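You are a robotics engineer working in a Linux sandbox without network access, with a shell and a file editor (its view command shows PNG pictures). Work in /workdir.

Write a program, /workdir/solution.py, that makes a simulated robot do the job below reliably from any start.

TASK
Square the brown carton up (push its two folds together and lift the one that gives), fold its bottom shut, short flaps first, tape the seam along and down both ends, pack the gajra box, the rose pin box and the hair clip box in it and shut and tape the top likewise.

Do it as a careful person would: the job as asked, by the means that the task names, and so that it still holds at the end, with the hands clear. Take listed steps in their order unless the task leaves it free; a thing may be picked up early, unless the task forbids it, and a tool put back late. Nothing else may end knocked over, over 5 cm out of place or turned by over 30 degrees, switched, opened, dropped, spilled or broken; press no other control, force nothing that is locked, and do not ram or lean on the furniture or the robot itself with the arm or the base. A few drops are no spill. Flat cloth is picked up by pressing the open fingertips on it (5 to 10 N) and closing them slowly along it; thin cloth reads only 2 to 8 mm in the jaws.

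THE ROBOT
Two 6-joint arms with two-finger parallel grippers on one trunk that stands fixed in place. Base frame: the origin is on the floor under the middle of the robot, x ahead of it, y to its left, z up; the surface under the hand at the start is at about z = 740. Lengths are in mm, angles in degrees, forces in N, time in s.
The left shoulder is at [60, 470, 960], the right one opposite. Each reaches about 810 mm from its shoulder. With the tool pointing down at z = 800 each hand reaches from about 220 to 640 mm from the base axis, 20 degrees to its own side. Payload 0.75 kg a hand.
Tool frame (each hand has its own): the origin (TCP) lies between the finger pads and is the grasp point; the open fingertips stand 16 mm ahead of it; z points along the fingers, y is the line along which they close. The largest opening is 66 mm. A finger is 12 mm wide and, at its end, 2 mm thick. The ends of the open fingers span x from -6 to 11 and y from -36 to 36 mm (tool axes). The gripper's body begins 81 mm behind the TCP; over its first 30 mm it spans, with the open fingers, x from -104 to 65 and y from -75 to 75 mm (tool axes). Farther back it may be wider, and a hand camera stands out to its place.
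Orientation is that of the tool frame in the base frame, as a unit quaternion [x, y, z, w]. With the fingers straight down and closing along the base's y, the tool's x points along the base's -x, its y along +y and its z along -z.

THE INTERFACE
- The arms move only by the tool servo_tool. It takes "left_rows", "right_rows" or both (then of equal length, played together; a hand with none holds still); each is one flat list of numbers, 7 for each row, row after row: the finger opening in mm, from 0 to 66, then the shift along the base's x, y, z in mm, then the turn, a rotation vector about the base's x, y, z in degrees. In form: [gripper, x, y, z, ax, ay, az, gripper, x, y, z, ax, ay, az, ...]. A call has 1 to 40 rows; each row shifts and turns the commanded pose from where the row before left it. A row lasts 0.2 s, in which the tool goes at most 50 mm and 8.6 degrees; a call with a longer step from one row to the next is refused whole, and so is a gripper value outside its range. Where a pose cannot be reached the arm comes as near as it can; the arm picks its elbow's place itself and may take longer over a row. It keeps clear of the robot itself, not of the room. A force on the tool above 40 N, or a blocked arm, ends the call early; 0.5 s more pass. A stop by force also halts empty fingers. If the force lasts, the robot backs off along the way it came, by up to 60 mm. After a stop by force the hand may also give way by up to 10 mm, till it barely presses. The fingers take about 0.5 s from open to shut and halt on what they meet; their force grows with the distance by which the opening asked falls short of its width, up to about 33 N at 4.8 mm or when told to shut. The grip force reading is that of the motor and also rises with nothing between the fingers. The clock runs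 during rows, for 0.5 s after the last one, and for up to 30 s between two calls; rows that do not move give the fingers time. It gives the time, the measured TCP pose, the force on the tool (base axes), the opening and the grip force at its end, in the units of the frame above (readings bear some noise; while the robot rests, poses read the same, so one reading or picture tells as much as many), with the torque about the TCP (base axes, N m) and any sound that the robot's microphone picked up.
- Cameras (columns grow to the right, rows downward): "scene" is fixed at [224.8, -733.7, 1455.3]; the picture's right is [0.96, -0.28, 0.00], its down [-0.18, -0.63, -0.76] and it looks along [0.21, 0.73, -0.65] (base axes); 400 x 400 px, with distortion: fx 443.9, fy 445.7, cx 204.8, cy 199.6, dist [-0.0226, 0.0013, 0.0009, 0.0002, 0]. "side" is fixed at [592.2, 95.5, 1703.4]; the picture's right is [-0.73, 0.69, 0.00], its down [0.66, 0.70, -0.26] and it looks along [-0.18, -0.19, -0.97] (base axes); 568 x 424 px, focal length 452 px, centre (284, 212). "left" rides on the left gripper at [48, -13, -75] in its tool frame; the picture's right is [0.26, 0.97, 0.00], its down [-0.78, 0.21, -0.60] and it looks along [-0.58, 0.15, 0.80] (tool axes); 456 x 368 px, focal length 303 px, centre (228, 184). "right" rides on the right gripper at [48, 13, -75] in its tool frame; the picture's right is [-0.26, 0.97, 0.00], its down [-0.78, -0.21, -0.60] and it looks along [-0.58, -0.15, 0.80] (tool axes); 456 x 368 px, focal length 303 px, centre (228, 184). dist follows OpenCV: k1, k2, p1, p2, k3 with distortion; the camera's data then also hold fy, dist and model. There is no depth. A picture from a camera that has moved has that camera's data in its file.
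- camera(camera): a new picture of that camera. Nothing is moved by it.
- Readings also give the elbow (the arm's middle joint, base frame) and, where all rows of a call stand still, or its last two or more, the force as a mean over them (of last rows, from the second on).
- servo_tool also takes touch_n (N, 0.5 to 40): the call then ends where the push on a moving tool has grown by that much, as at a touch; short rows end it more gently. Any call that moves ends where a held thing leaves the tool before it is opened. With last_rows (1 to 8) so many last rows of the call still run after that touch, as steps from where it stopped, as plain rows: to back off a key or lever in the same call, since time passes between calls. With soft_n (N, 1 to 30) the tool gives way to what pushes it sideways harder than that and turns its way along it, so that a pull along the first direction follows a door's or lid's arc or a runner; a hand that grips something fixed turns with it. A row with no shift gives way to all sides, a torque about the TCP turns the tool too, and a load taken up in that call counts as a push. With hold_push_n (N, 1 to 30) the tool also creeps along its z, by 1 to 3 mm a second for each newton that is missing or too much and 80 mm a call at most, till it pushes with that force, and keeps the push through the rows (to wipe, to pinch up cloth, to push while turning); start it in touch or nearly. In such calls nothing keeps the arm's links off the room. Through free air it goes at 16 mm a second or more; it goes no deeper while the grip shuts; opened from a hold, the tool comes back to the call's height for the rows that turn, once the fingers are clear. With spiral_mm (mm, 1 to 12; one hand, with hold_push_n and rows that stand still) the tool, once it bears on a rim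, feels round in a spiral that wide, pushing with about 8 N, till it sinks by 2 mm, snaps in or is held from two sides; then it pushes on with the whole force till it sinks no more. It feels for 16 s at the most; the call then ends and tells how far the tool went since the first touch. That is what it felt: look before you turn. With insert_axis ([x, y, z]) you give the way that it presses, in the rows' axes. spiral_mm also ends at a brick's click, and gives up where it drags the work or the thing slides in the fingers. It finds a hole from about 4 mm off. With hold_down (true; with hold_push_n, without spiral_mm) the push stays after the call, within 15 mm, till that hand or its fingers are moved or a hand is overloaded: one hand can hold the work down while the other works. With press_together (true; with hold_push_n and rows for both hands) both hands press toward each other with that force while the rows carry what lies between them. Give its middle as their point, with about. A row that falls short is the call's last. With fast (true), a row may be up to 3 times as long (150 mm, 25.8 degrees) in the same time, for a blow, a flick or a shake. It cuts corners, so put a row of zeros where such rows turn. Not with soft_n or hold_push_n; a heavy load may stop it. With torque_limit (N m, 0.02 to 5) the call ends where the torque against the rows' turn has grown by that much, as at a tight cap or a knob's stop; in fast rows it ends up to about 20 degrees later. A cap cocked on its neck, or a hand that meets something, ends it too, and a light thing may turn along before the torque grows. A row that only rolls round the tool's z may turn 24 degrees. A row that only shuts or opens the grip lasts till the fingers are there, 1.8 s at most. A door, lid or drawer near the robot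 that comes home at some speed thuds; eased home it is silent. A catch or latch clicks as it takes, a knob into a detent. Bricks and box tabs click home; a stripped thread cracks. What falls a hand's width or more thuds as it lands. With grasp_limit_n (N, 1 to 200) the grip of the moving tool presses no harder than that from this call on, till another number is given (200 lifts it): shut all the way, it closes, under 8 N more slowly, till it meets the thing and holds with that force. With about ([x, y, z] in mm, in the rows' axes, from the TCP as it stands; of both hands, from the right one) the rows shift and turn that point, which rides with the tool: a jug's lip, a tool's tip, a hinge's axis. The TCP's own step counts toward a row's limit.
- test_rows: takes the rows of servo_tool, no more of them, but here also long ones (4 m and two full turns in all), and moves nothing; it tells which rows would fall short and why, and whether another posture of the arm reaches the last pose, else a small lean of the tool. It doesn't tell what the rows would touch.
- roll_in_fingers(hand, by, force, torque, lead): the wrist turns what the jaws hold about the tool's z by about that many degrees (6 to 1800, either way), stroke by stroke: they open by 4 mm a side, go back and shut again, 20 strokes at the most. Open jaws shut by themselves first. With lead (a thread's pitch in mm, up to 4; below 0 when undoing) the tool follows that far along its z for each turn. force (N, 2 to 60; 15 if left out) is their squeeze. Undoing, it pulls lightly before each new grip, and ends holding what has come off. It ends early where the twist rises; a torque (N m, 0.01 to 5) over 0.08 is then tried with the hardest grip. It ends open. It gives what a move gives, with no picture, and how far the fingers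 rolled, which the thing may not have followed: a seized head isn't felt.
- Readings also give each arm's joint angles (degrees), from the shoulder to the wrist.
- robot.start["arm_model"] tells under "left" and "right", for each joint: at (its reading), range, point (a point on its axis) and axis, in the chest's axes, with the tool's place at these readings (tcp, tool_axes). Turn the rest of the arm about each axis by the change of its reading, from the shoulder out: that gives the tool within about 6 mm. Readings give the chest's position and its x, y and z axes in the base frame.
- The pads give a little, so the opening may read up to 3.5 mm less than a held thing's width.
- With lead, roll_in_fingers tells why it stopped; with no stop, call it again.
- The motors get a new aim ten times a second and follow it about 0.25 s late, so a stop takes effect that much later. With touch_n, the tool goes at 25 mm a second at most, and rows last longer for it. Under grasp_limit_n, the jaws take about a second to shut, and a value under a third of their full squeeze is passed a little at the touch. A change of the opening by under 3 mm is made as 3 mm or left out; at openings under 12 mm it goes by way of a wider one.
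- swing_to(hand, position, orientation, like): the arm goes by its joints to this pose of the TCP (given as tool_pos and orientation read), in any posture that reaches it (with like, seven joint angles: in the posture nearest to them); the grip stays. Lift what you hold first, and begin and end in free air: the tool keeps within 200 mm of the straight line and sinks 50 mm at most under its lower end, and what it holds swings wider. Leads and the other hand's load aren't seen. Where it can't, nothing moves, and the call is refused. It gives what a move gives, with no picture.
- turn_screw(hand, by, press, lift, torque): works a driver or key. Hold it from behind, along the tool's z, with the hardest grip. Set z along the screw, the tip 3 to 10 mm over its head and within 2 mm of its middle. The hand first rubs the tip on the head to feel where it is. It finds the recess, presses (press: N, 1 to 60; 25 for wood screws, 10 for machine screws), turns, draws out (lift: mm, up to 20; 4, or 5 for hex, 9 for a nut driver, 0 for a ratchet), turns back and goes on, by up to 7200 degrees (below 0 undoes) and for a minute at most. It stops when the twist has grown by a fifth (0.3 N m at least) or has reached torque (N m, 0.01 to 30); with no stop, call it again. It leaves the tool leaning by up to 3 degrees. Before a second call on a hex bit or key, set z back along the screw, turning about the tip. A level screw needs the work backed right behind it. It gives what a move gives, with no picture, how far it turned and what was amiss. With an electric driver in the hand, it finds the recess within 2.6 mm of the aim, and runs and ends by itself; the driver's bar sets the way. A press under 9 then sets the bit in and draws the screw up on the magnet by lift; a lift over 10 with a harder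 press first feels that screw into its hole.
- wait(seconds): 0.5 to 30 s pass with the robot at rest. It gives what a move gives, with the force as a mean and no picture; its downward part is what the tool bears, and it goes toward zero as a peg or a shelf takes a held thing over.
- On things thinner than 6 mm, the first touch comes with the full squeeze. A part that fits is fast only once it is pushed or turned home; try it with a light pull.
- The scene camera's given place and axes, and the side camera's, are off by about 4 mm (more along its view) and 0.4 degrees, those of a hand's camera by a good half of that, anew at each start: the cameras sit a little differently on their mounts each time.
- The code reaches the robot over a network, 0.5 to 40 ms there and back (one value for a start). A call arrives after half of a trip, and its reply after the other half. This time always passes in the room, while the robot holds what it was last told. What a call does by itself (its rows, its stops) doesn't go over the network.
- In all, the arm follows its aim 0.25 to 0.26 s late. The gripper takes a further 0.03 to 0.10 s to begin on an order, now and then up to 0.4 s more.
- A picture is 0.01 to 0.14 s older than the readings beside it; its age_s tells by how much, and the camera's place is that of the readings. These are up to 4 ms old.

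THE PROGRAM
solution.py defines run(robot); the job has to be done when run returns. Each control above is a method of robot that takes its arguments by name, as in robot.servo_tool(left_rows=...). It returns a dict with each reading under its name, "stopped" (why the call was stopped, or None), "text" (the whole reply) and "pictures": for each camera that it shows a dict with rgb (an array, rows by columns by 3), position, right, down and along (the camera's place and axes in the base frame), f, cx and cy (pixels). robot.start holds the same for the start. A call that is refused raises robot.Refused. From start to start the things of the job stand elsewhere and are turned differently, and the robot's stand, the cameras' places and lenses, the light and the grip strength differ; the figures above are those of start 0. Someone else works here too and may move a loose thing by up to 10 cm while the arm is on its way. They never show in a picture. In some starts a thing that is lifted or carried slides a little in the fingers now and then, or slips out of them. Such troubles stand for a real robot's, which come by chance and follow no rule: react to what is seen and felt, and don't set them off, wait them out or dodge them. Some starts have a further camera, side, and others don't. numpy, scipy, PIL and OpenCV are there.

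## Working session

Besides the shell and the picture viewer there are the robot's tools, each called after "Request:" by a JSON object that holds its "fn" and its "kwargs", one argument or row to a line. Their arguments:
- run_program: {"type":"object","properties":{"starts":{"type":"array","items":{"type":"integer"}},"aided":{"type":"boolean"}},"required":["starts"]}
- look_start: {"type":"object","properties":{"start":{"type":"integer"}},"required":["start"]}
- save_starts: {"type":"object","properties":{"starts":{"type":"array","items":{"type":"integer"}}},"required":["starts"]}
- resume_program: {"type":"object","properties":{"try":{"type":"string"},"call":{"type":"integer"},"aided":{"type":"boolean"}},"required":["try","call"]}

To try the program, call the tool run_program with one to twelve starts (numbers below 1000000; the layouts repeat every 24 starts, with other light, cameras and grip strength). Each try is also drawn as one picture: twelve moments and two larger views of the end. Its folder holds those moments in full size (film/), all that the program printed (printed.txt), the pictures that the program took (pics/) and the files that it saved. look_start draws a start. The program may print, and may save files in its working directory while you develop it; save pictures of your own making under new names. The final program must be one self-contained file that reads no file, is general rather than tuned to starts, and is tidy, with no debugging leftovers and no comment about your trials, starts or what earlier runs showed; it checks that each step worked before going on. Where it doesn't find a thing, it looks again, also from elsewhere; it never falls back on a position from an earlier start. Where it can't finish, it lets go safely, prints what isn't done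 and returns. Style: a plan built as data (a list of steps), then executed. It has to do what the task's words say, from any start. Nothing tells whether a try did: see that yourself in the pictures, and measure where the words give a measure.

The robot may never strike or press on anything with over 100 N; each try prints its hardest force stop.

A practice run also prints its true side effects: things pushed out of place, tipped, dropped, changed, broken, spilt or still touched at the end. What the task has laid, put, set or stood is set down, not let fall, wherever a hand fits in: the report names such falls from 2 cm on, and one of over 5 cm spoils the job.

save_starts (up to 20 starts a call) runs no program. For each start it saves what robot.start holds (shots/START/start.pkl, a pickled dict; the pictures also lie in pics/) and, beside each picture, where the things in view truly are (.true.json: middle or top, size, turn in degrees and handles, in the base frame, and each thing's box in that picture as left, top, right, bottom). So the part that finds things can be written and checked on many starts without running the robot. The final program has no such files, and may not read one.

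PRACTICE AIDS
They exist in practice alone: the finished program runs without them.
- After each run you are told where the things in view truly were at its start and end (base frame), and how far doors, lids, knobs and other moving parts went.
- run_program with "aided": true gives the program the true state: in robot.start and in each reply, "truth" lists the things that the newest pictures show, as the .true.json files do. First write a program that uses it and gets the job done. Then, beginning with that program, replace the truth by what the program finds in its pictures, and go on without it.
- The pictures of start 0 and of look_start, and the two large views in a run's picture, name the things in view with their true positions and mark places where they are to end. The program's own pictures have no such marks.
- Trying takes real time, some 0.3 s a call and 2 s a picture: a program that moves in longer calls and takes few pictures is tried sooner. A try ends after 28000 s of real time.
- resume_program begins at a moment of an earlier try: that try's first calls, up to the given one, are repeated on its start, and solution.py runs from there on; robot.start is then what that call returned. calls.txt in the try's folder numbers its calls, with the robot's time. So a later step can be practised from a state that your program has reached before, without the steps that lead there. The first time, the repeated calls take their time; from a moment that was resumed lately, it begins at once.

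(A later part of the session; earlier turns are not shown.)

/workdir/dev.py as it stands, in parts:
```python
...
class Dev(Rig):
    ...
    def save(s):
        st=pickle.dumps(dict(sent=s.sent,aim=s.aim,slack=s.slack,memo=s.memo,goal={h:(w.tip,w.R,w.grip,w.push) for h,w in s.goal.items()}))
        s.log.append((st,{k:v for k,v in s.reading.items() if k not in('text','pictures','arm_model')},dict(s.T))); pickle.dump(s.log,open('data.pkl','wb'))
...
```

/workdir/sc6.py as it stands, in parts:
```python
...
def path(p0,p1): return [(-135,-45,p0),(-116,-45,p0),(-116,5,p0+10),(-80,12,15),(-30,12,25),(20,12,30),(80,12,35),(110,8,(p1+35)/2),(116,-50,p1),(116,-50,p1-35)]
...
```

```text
truly, at the start (base frame, mm): brown carton middle [434.0, -39.0, 742.0], turned -90.0 degrees; gajra box middle [314.0, 191.0, 758.0], turned 104.0 degrees; brown carton inside top [394.0, -38.0, 813.0], turned -90.0 degrees; rose pin box middle [456.0, 182.0, 755.0], turned -82.0 degrees; hair clip box middle [554.0, 157.0, 757.0], turned -74.0 degrees; brown carton left bottom flap middle [357.0, -8.0, 748.0], turned to 0.0 degrees (shut 90.0, open 0.0); brown carton front bottom flap middle [353.0, -38.0, 742.0], turned to 0.0 degrees (shut 90.0, open 0.0); brown carton back bottom flap middle [352.0, -178.0, 751.0], turned to 0.0 degrees (shut 90.0, open 0.0); brown carton left wall middle [434.0, -9.0, 748.0], turned to 2.0 degrees (shut 90.0, open 0.0); brown carton right bottom flap middle [355.0, -208.0, 744.0], turned to -0.0 degrees (shut 90.0, open 0.0); brown carton back wall middle [433.0, -179.0, 751.0], turned to 178.0 degrees (shut 90.0, open 0.0); brown carton left top flap middle [511.0, -9.0, 748.0], turned to 0.0 degrees (shut 90.0, open 0.0); brown carton right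 wall middle [433.0, -209.0, 744.0], turned to 2.0 degrees (shut 90.0, open 0.0); brown carton front top flap middle [515.0, -39.0, 742.0], turned to 0.0 degrees (shut 90.0, open 0.0); brown carton back top flap middle [514.0, -179.0, 751.0], turned to 0.0 degrees (shut 90.0, open 0.0); brown carton right top flap middle [510.0, -209.0, 744.0], turned to -0.0 degrees (shut 90.0, open 0.0)
truly, at the end (base frame, mm): brown carton middle [402.0, -94.0, 787.0], turned 167.0 degrees; silk kerchief middle [463.0, -641.0, 765.0], its own corners [[355.0, -660.0, 804.0], [375.0, -545.0, 740.0], [603.0, -679.0, 741.0], [513.0, -765.0, 776.0]], 27% lying open
truly, parts that move: brown carton left bottom flap turns from 90 (shut) to 0 (open) degrees: 0 at the start, -0.2 to 135.5 on the way, 89.7 at the end; brown carton front bottom flap turns from 90 (shut) to 0 (open) degrees: 0 at the start, -0.4 to 90.4 on the way, 90 at the end; brown carton back bottom flap turns from 90 (shut) to 0 (open) degrees: 0 at the start, -2 to 90.4 on the way, 90 at the end; brown carton left wall turns from 90 (shut) to 0 (open) degrees: 2 at the start, 2 to 135 on the way, 89.8 at the end; brown carton right bottom flap turns from 90 (shut) to 0 (open) degrees: -0 at the start, -0 to 133.5 on the way, 89.7 at the end; brown carton back wall turns from 90 (shut) to 0 (open) degrees: 178 at the start, 45 to 178 on the way, 90.2 at the end; brown carton left top flap turns from 90 (shut) to 0 (open) degrees: 0 at the start, -0.3 to 129 on the way, 90 at the end; brown carton right wall turns from 90 (shut) to 0 (open) degrees: 2 at the start, 2 to 135 on the way, 89.8 at the end
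Trying to shut and tape the bottom: stopped in row 9 (right hand): the held thing left the tool.
Trying to pack the hair clip box: stopped in row 6 (left hand): the held thing left the tool.
Trying to pack the hair clip box: stopped in row 6 (right hand): the held thing left the tool.
Trying to shut and tape the top: the gun has slipped or caught on the carton.
Trying to shut and tape the top: the gun has slipped or caught on the carton.
The carton is packed and taped shut.

start 191: the program ran to its end; ended at 1669 s after 738 calls; force stops 0; side effects: none; picture: runs/144_start191/film.png
truly, at the start (base frame, mm): gajra box middle [343.0, 144.0, 758.0], turned 130.0 degrees; brown carton inside top [430.0, -57.0, 813.0], turned -102.0 degrees; rose pin box middle [463.0, 199.0, 755.0], turned -84.0 degrees; hair clip box middle [646.0, 166.0, 757.0], turned 138.0 degrees; brown carton back bottom flap middle [359.0, -185.0, 751.0], turned to 0.0 degrees (shut 90.0, open 0.0); brown carton front bottom flap middle [389.0, -49.0, 742.0], turned to 0.0 degrees (shut 90.0, open 0.0); brown carton left bottom flap middle [399.0, -20.0, 748.0], turned to 0.0 degrees (shut 90.0, open 0.0); brown carton right bottom flap middle [357.0, -216.0, 744.0], turned to -0.0 degrees (shut 90.0, open 0.0); brown carton back wall middle [439.0, -203.0, 751.0], turned to 178.0 degrees (shut 90.0, open 0.0); brown carton left wall middle [475.0, -36.0, 748.0], turned to 2.0 degrees (shut 90.0, open 0.0); brown carton right wall middle [432.0, -232.0, 744.0], turned to 2.0 degrees (shut 90.0, open 0.0); brown carton back top flap middle [518.0, -220.0, 751.0], turned to 0.0 degrees (shut 90.0, open 0.0); brown carton left top flap middle [550.0, -53.0, 748.0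], turned to 0.0 degrees (shut 90.0, open 0.0); brown carton right top flap middle [508.0, -248.0, 744.0], turned to -0.0 degrees (shut 90.0, open 0.0); brown carton front top flap middle [548.0, -83.0, 742.0], turned to 0.0 degrees (shut 90.0, open 0.0)
truly, at the end (base frame, mm): brown carton middle [378.0, -93.0, 787.0], turned 165.0 degrees; silk kerchief middle [463.0, -641.0, 765.0], its own corners [[355.0, -660.0, 803.0], [375.0, -545.0, 740.0], [603.0, -679.0, 741.0], [513.0, -765.0, 776.0]], 27% lying open; red tape gun middle [463.0, -463.0, 769.0], turned -12.0 degrees
truly, parts that move: brown carton back bottom flap turns from 90 (shut) to 0 (open) degrees: 0 at the start, -2.2 to 90.4 on the way, 90 at the end; brown carton front bottom flap turns from 90 (shut) to 0 (open) degrees: 0 at the start, -0.5 to 90.4 on the way, 90 at the end; brown carton left bottom flap turns from 90 (shut) to 0 (open) degrees: 0 at the start, -0.1 to 136.7 on the way, 89.7 at the end; brown carton right bottom flap turns from 90 (shut) to 0 (open) degrees: -0 at the start, -0 to 133.3 on the way, 89.7 at the end; brown carton back wall turns from 90 (shut) to 0 (open) degrees: 178 at the start, 45 to 178 on the way, 90.2 at the end; brown carton left wall turns from 90 (shut) to 0 (open) degrees: 2 at the start, 2 to 135 on the way, 89.8 at the end; brown carton right wall turns from 90 (shut) to 0 (open) degrees: 2 at the start, 2 to 135 on the way, 89.8 at the end; brown carton back top flap turns from 90 (shut) to 0 (open) degrees: 0 at the start, -110.7 to 90.4 on the way, 90.3 at the end
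Trying to shut and tape the top: the gun has slipped or caught on the carton.
The carton is packed and taped shut.
```

```bash
cd /workdir; md5sum solution.py; wc solution.py; python3 t60.py 144 m.png 169 171 173 175 177 179; python3 t60.py 144 m2.png 181 183 185 187 189 191; python3 t61.py 144 m3.png 169 171 173 175 177 179 181 183 185 187 189 191; ls -la m.png m2.png m3.png
```

```text
9b6e8f9200ad394e65fb14dea28526cc  solution.py
  2292  14676 118445 solution.py
169 [322, 656]
171 [613, 1009]
173 [449, 951]
175 [319, 833]
177 [443, 766]
179 [363, 720]
181 [349, 716]
183 [325, 649]
185 [324, 705]
187 [319, 654]
189 [349, 890]
191 [314, 769]
-rw-r--r-- 1 agent agent 3102839 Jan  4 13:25 m.png
-rw-r--r-- 1 agent agent 3116205 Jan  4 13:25 m2.png
-rw-r--r-- 1 agent agent 1116073 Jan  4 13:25 m3.png
```

View /workdir/m.png

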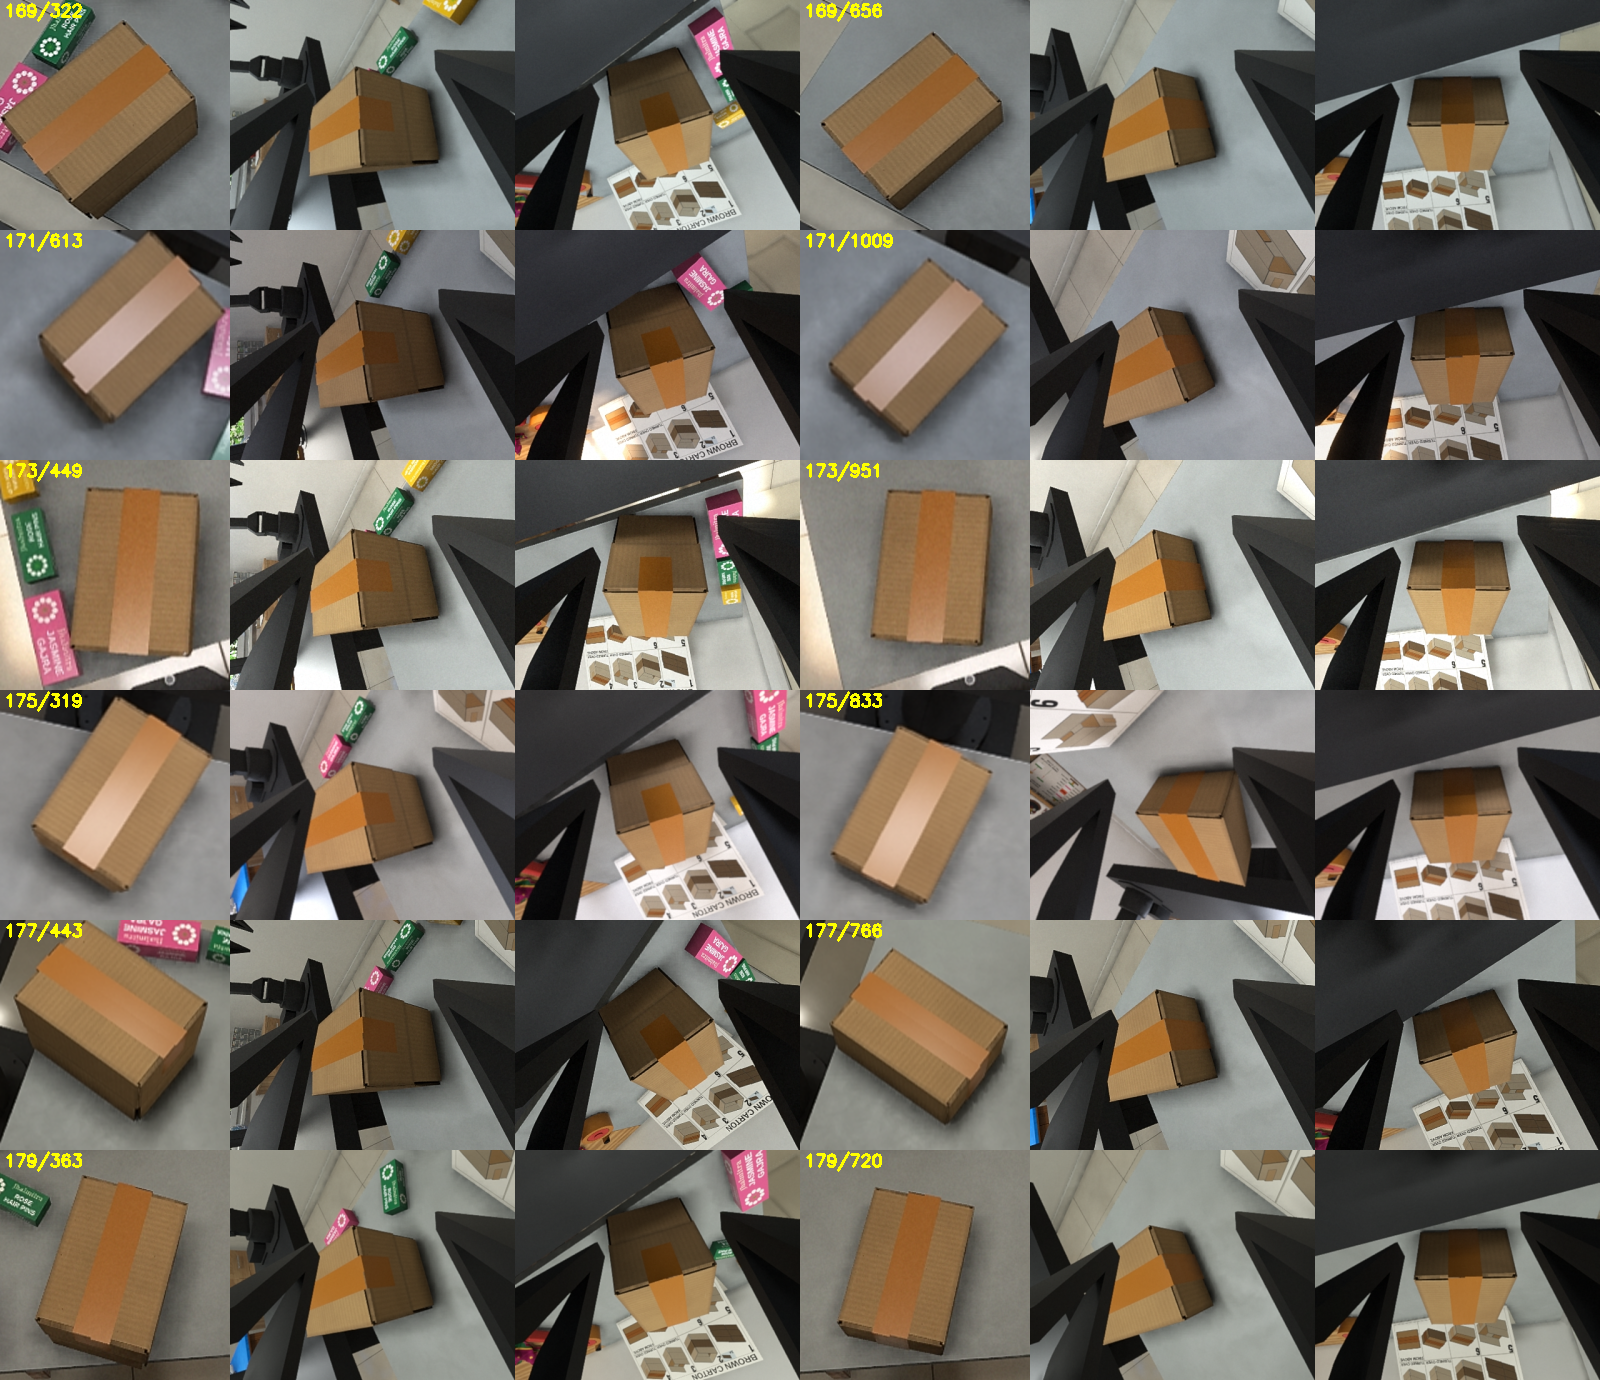

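View /workdir/m2.png

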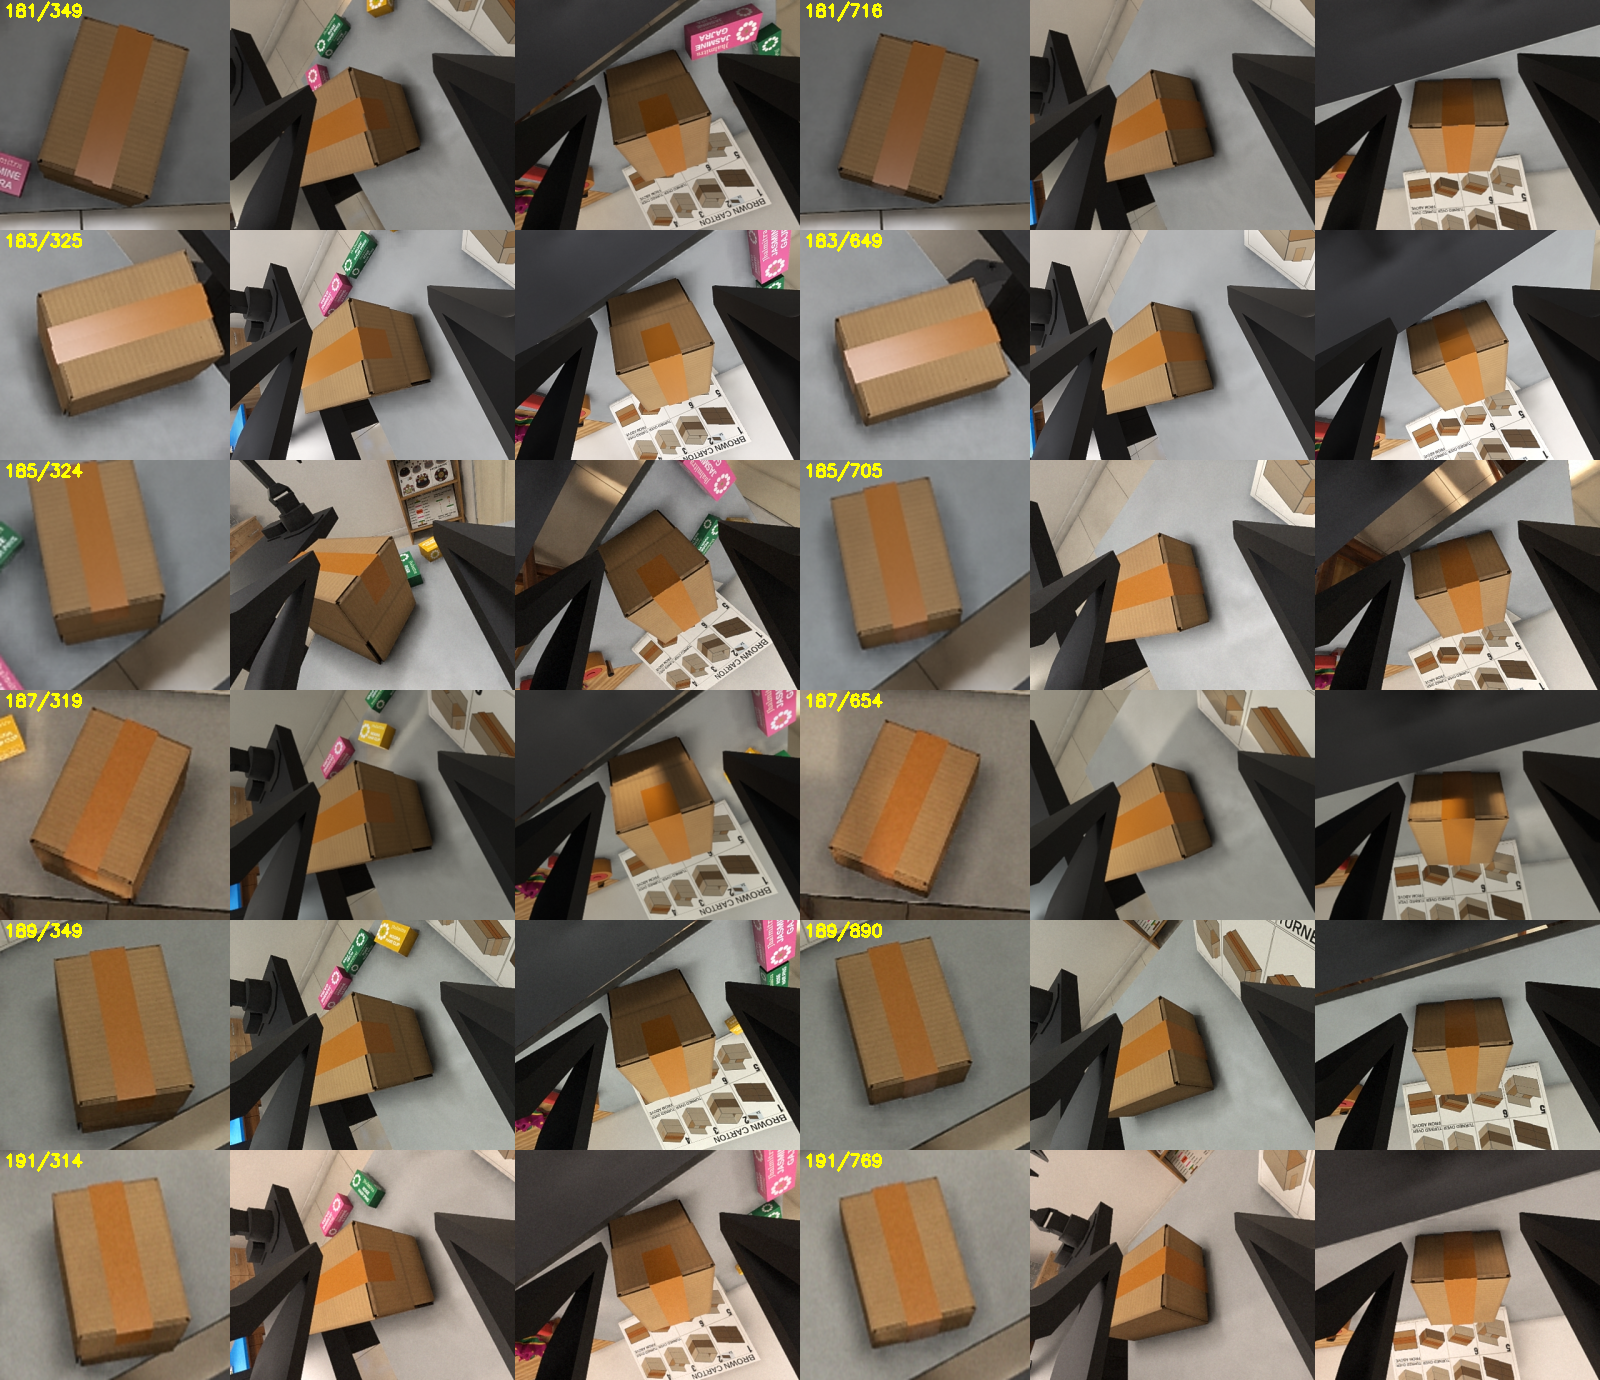

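View /workdir/m3.png

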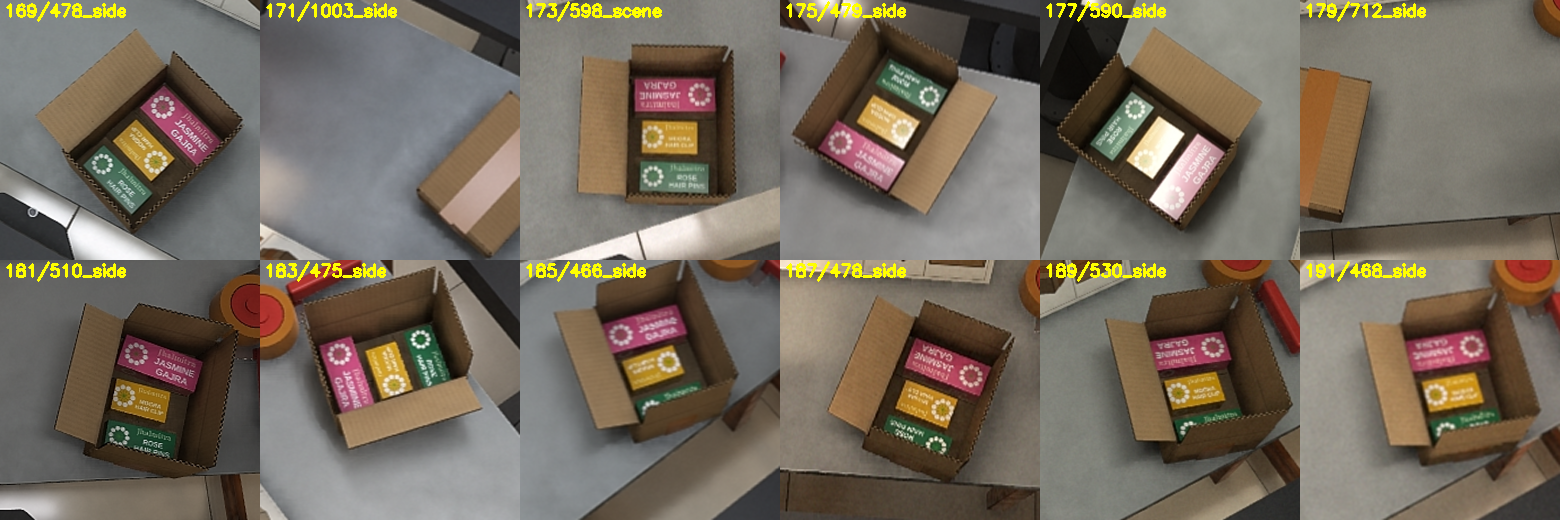

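```bash
cd /workdir; timeout 20 python3 - <<'E'
import glob,os
from PIL import Image,ImageDraw
W,H=380,284
S=Image.new('RGB',(W*5,H*4))
for r,(s,a,b) in enumerate(((171,730,850),(179,470,570))):
    f=sorted((int(os.path.basename(p).split('_')[0]),p) for p in glob.glob(f'runs/144_start{s}/pics/*_side.*') if not p.endswith('json'))
    f=[x for x in f if a<=x[0]<=b]
    f=[f[round(i*(len(f)-1)/9)] for i in range(10)]
    for i,(n,p) in enumerate(f):
        im=Image.open(p).convert('RGB').resize((W,H)); ImageDraw.Draw(im).text((3,3),f'{s}/{n}',fill='yellow')
        S.paste(im,(W*(i%5),H*(2*r+i//5)))
S.save('m4.png')
E
```

```text
(no output)
```

View /workdir/m4.png

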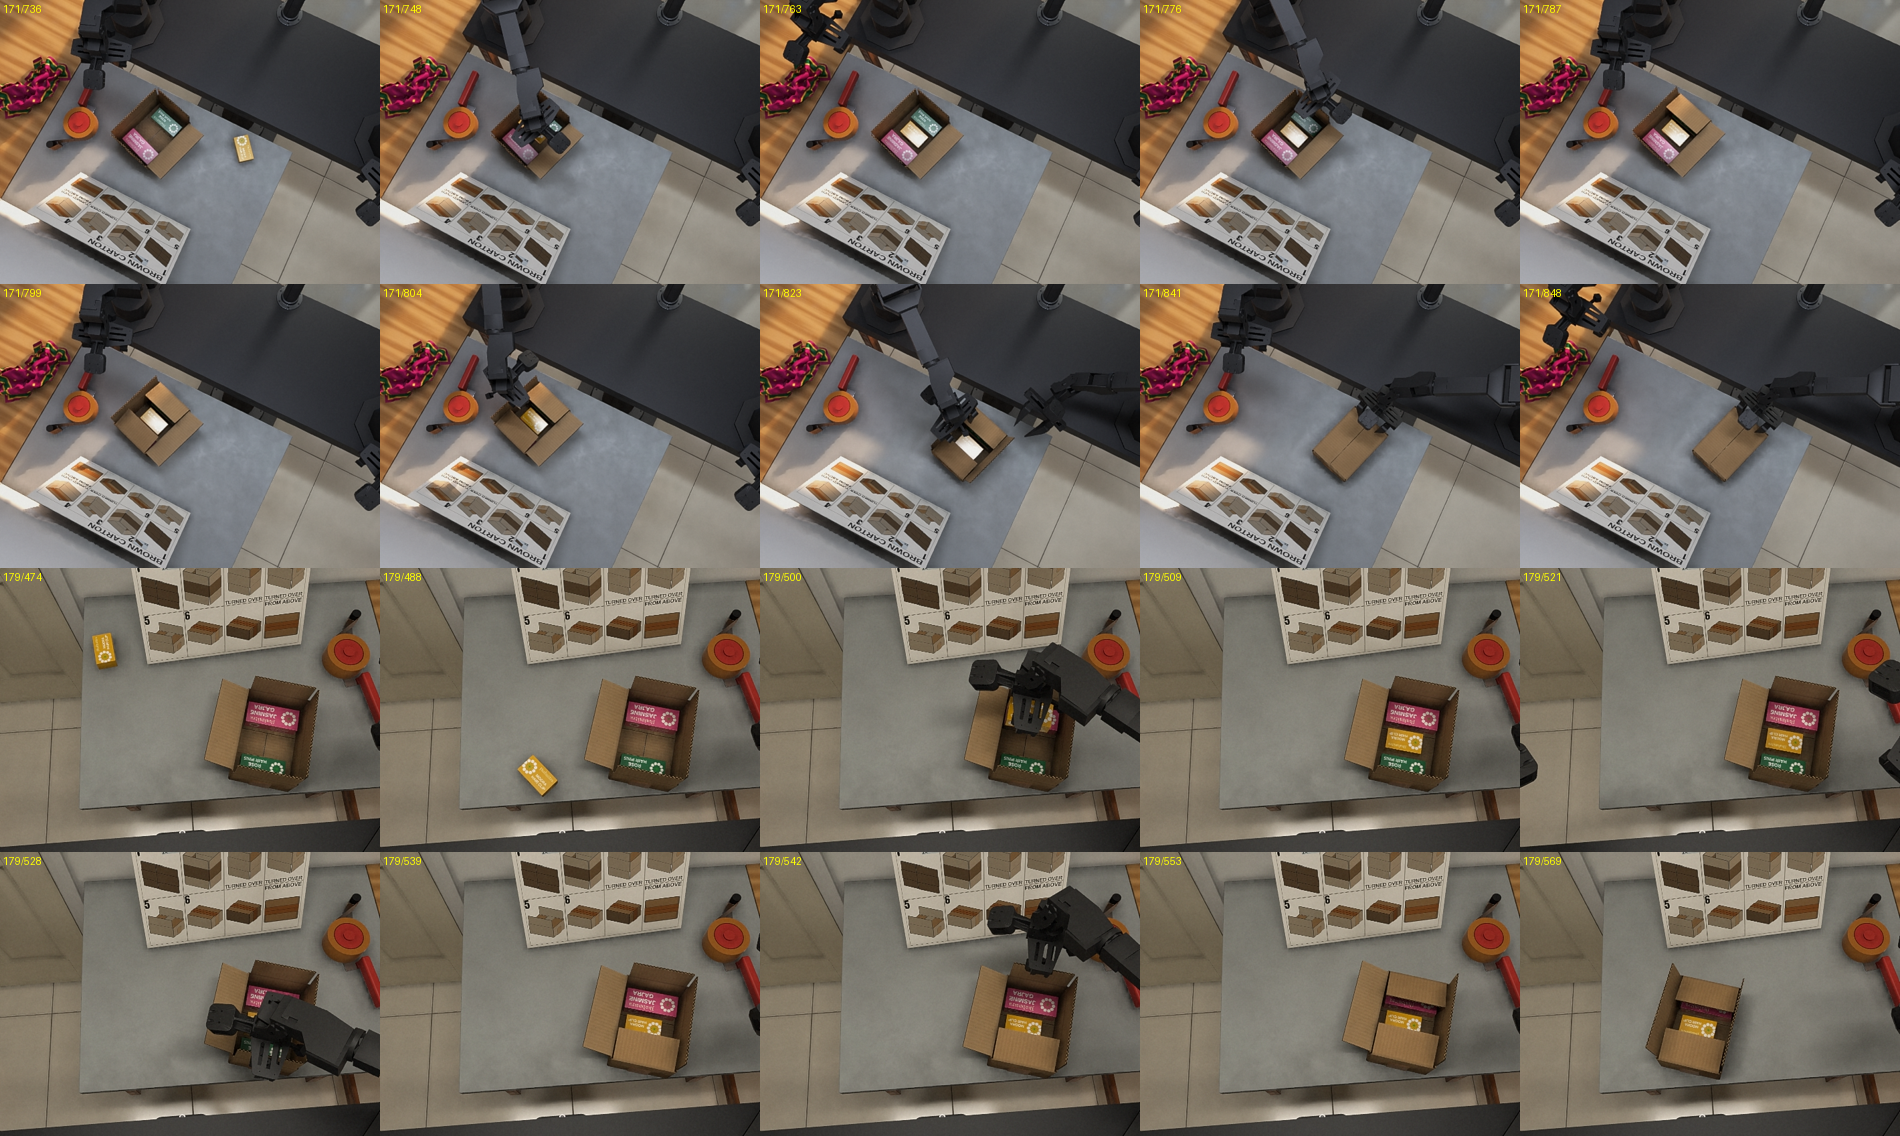

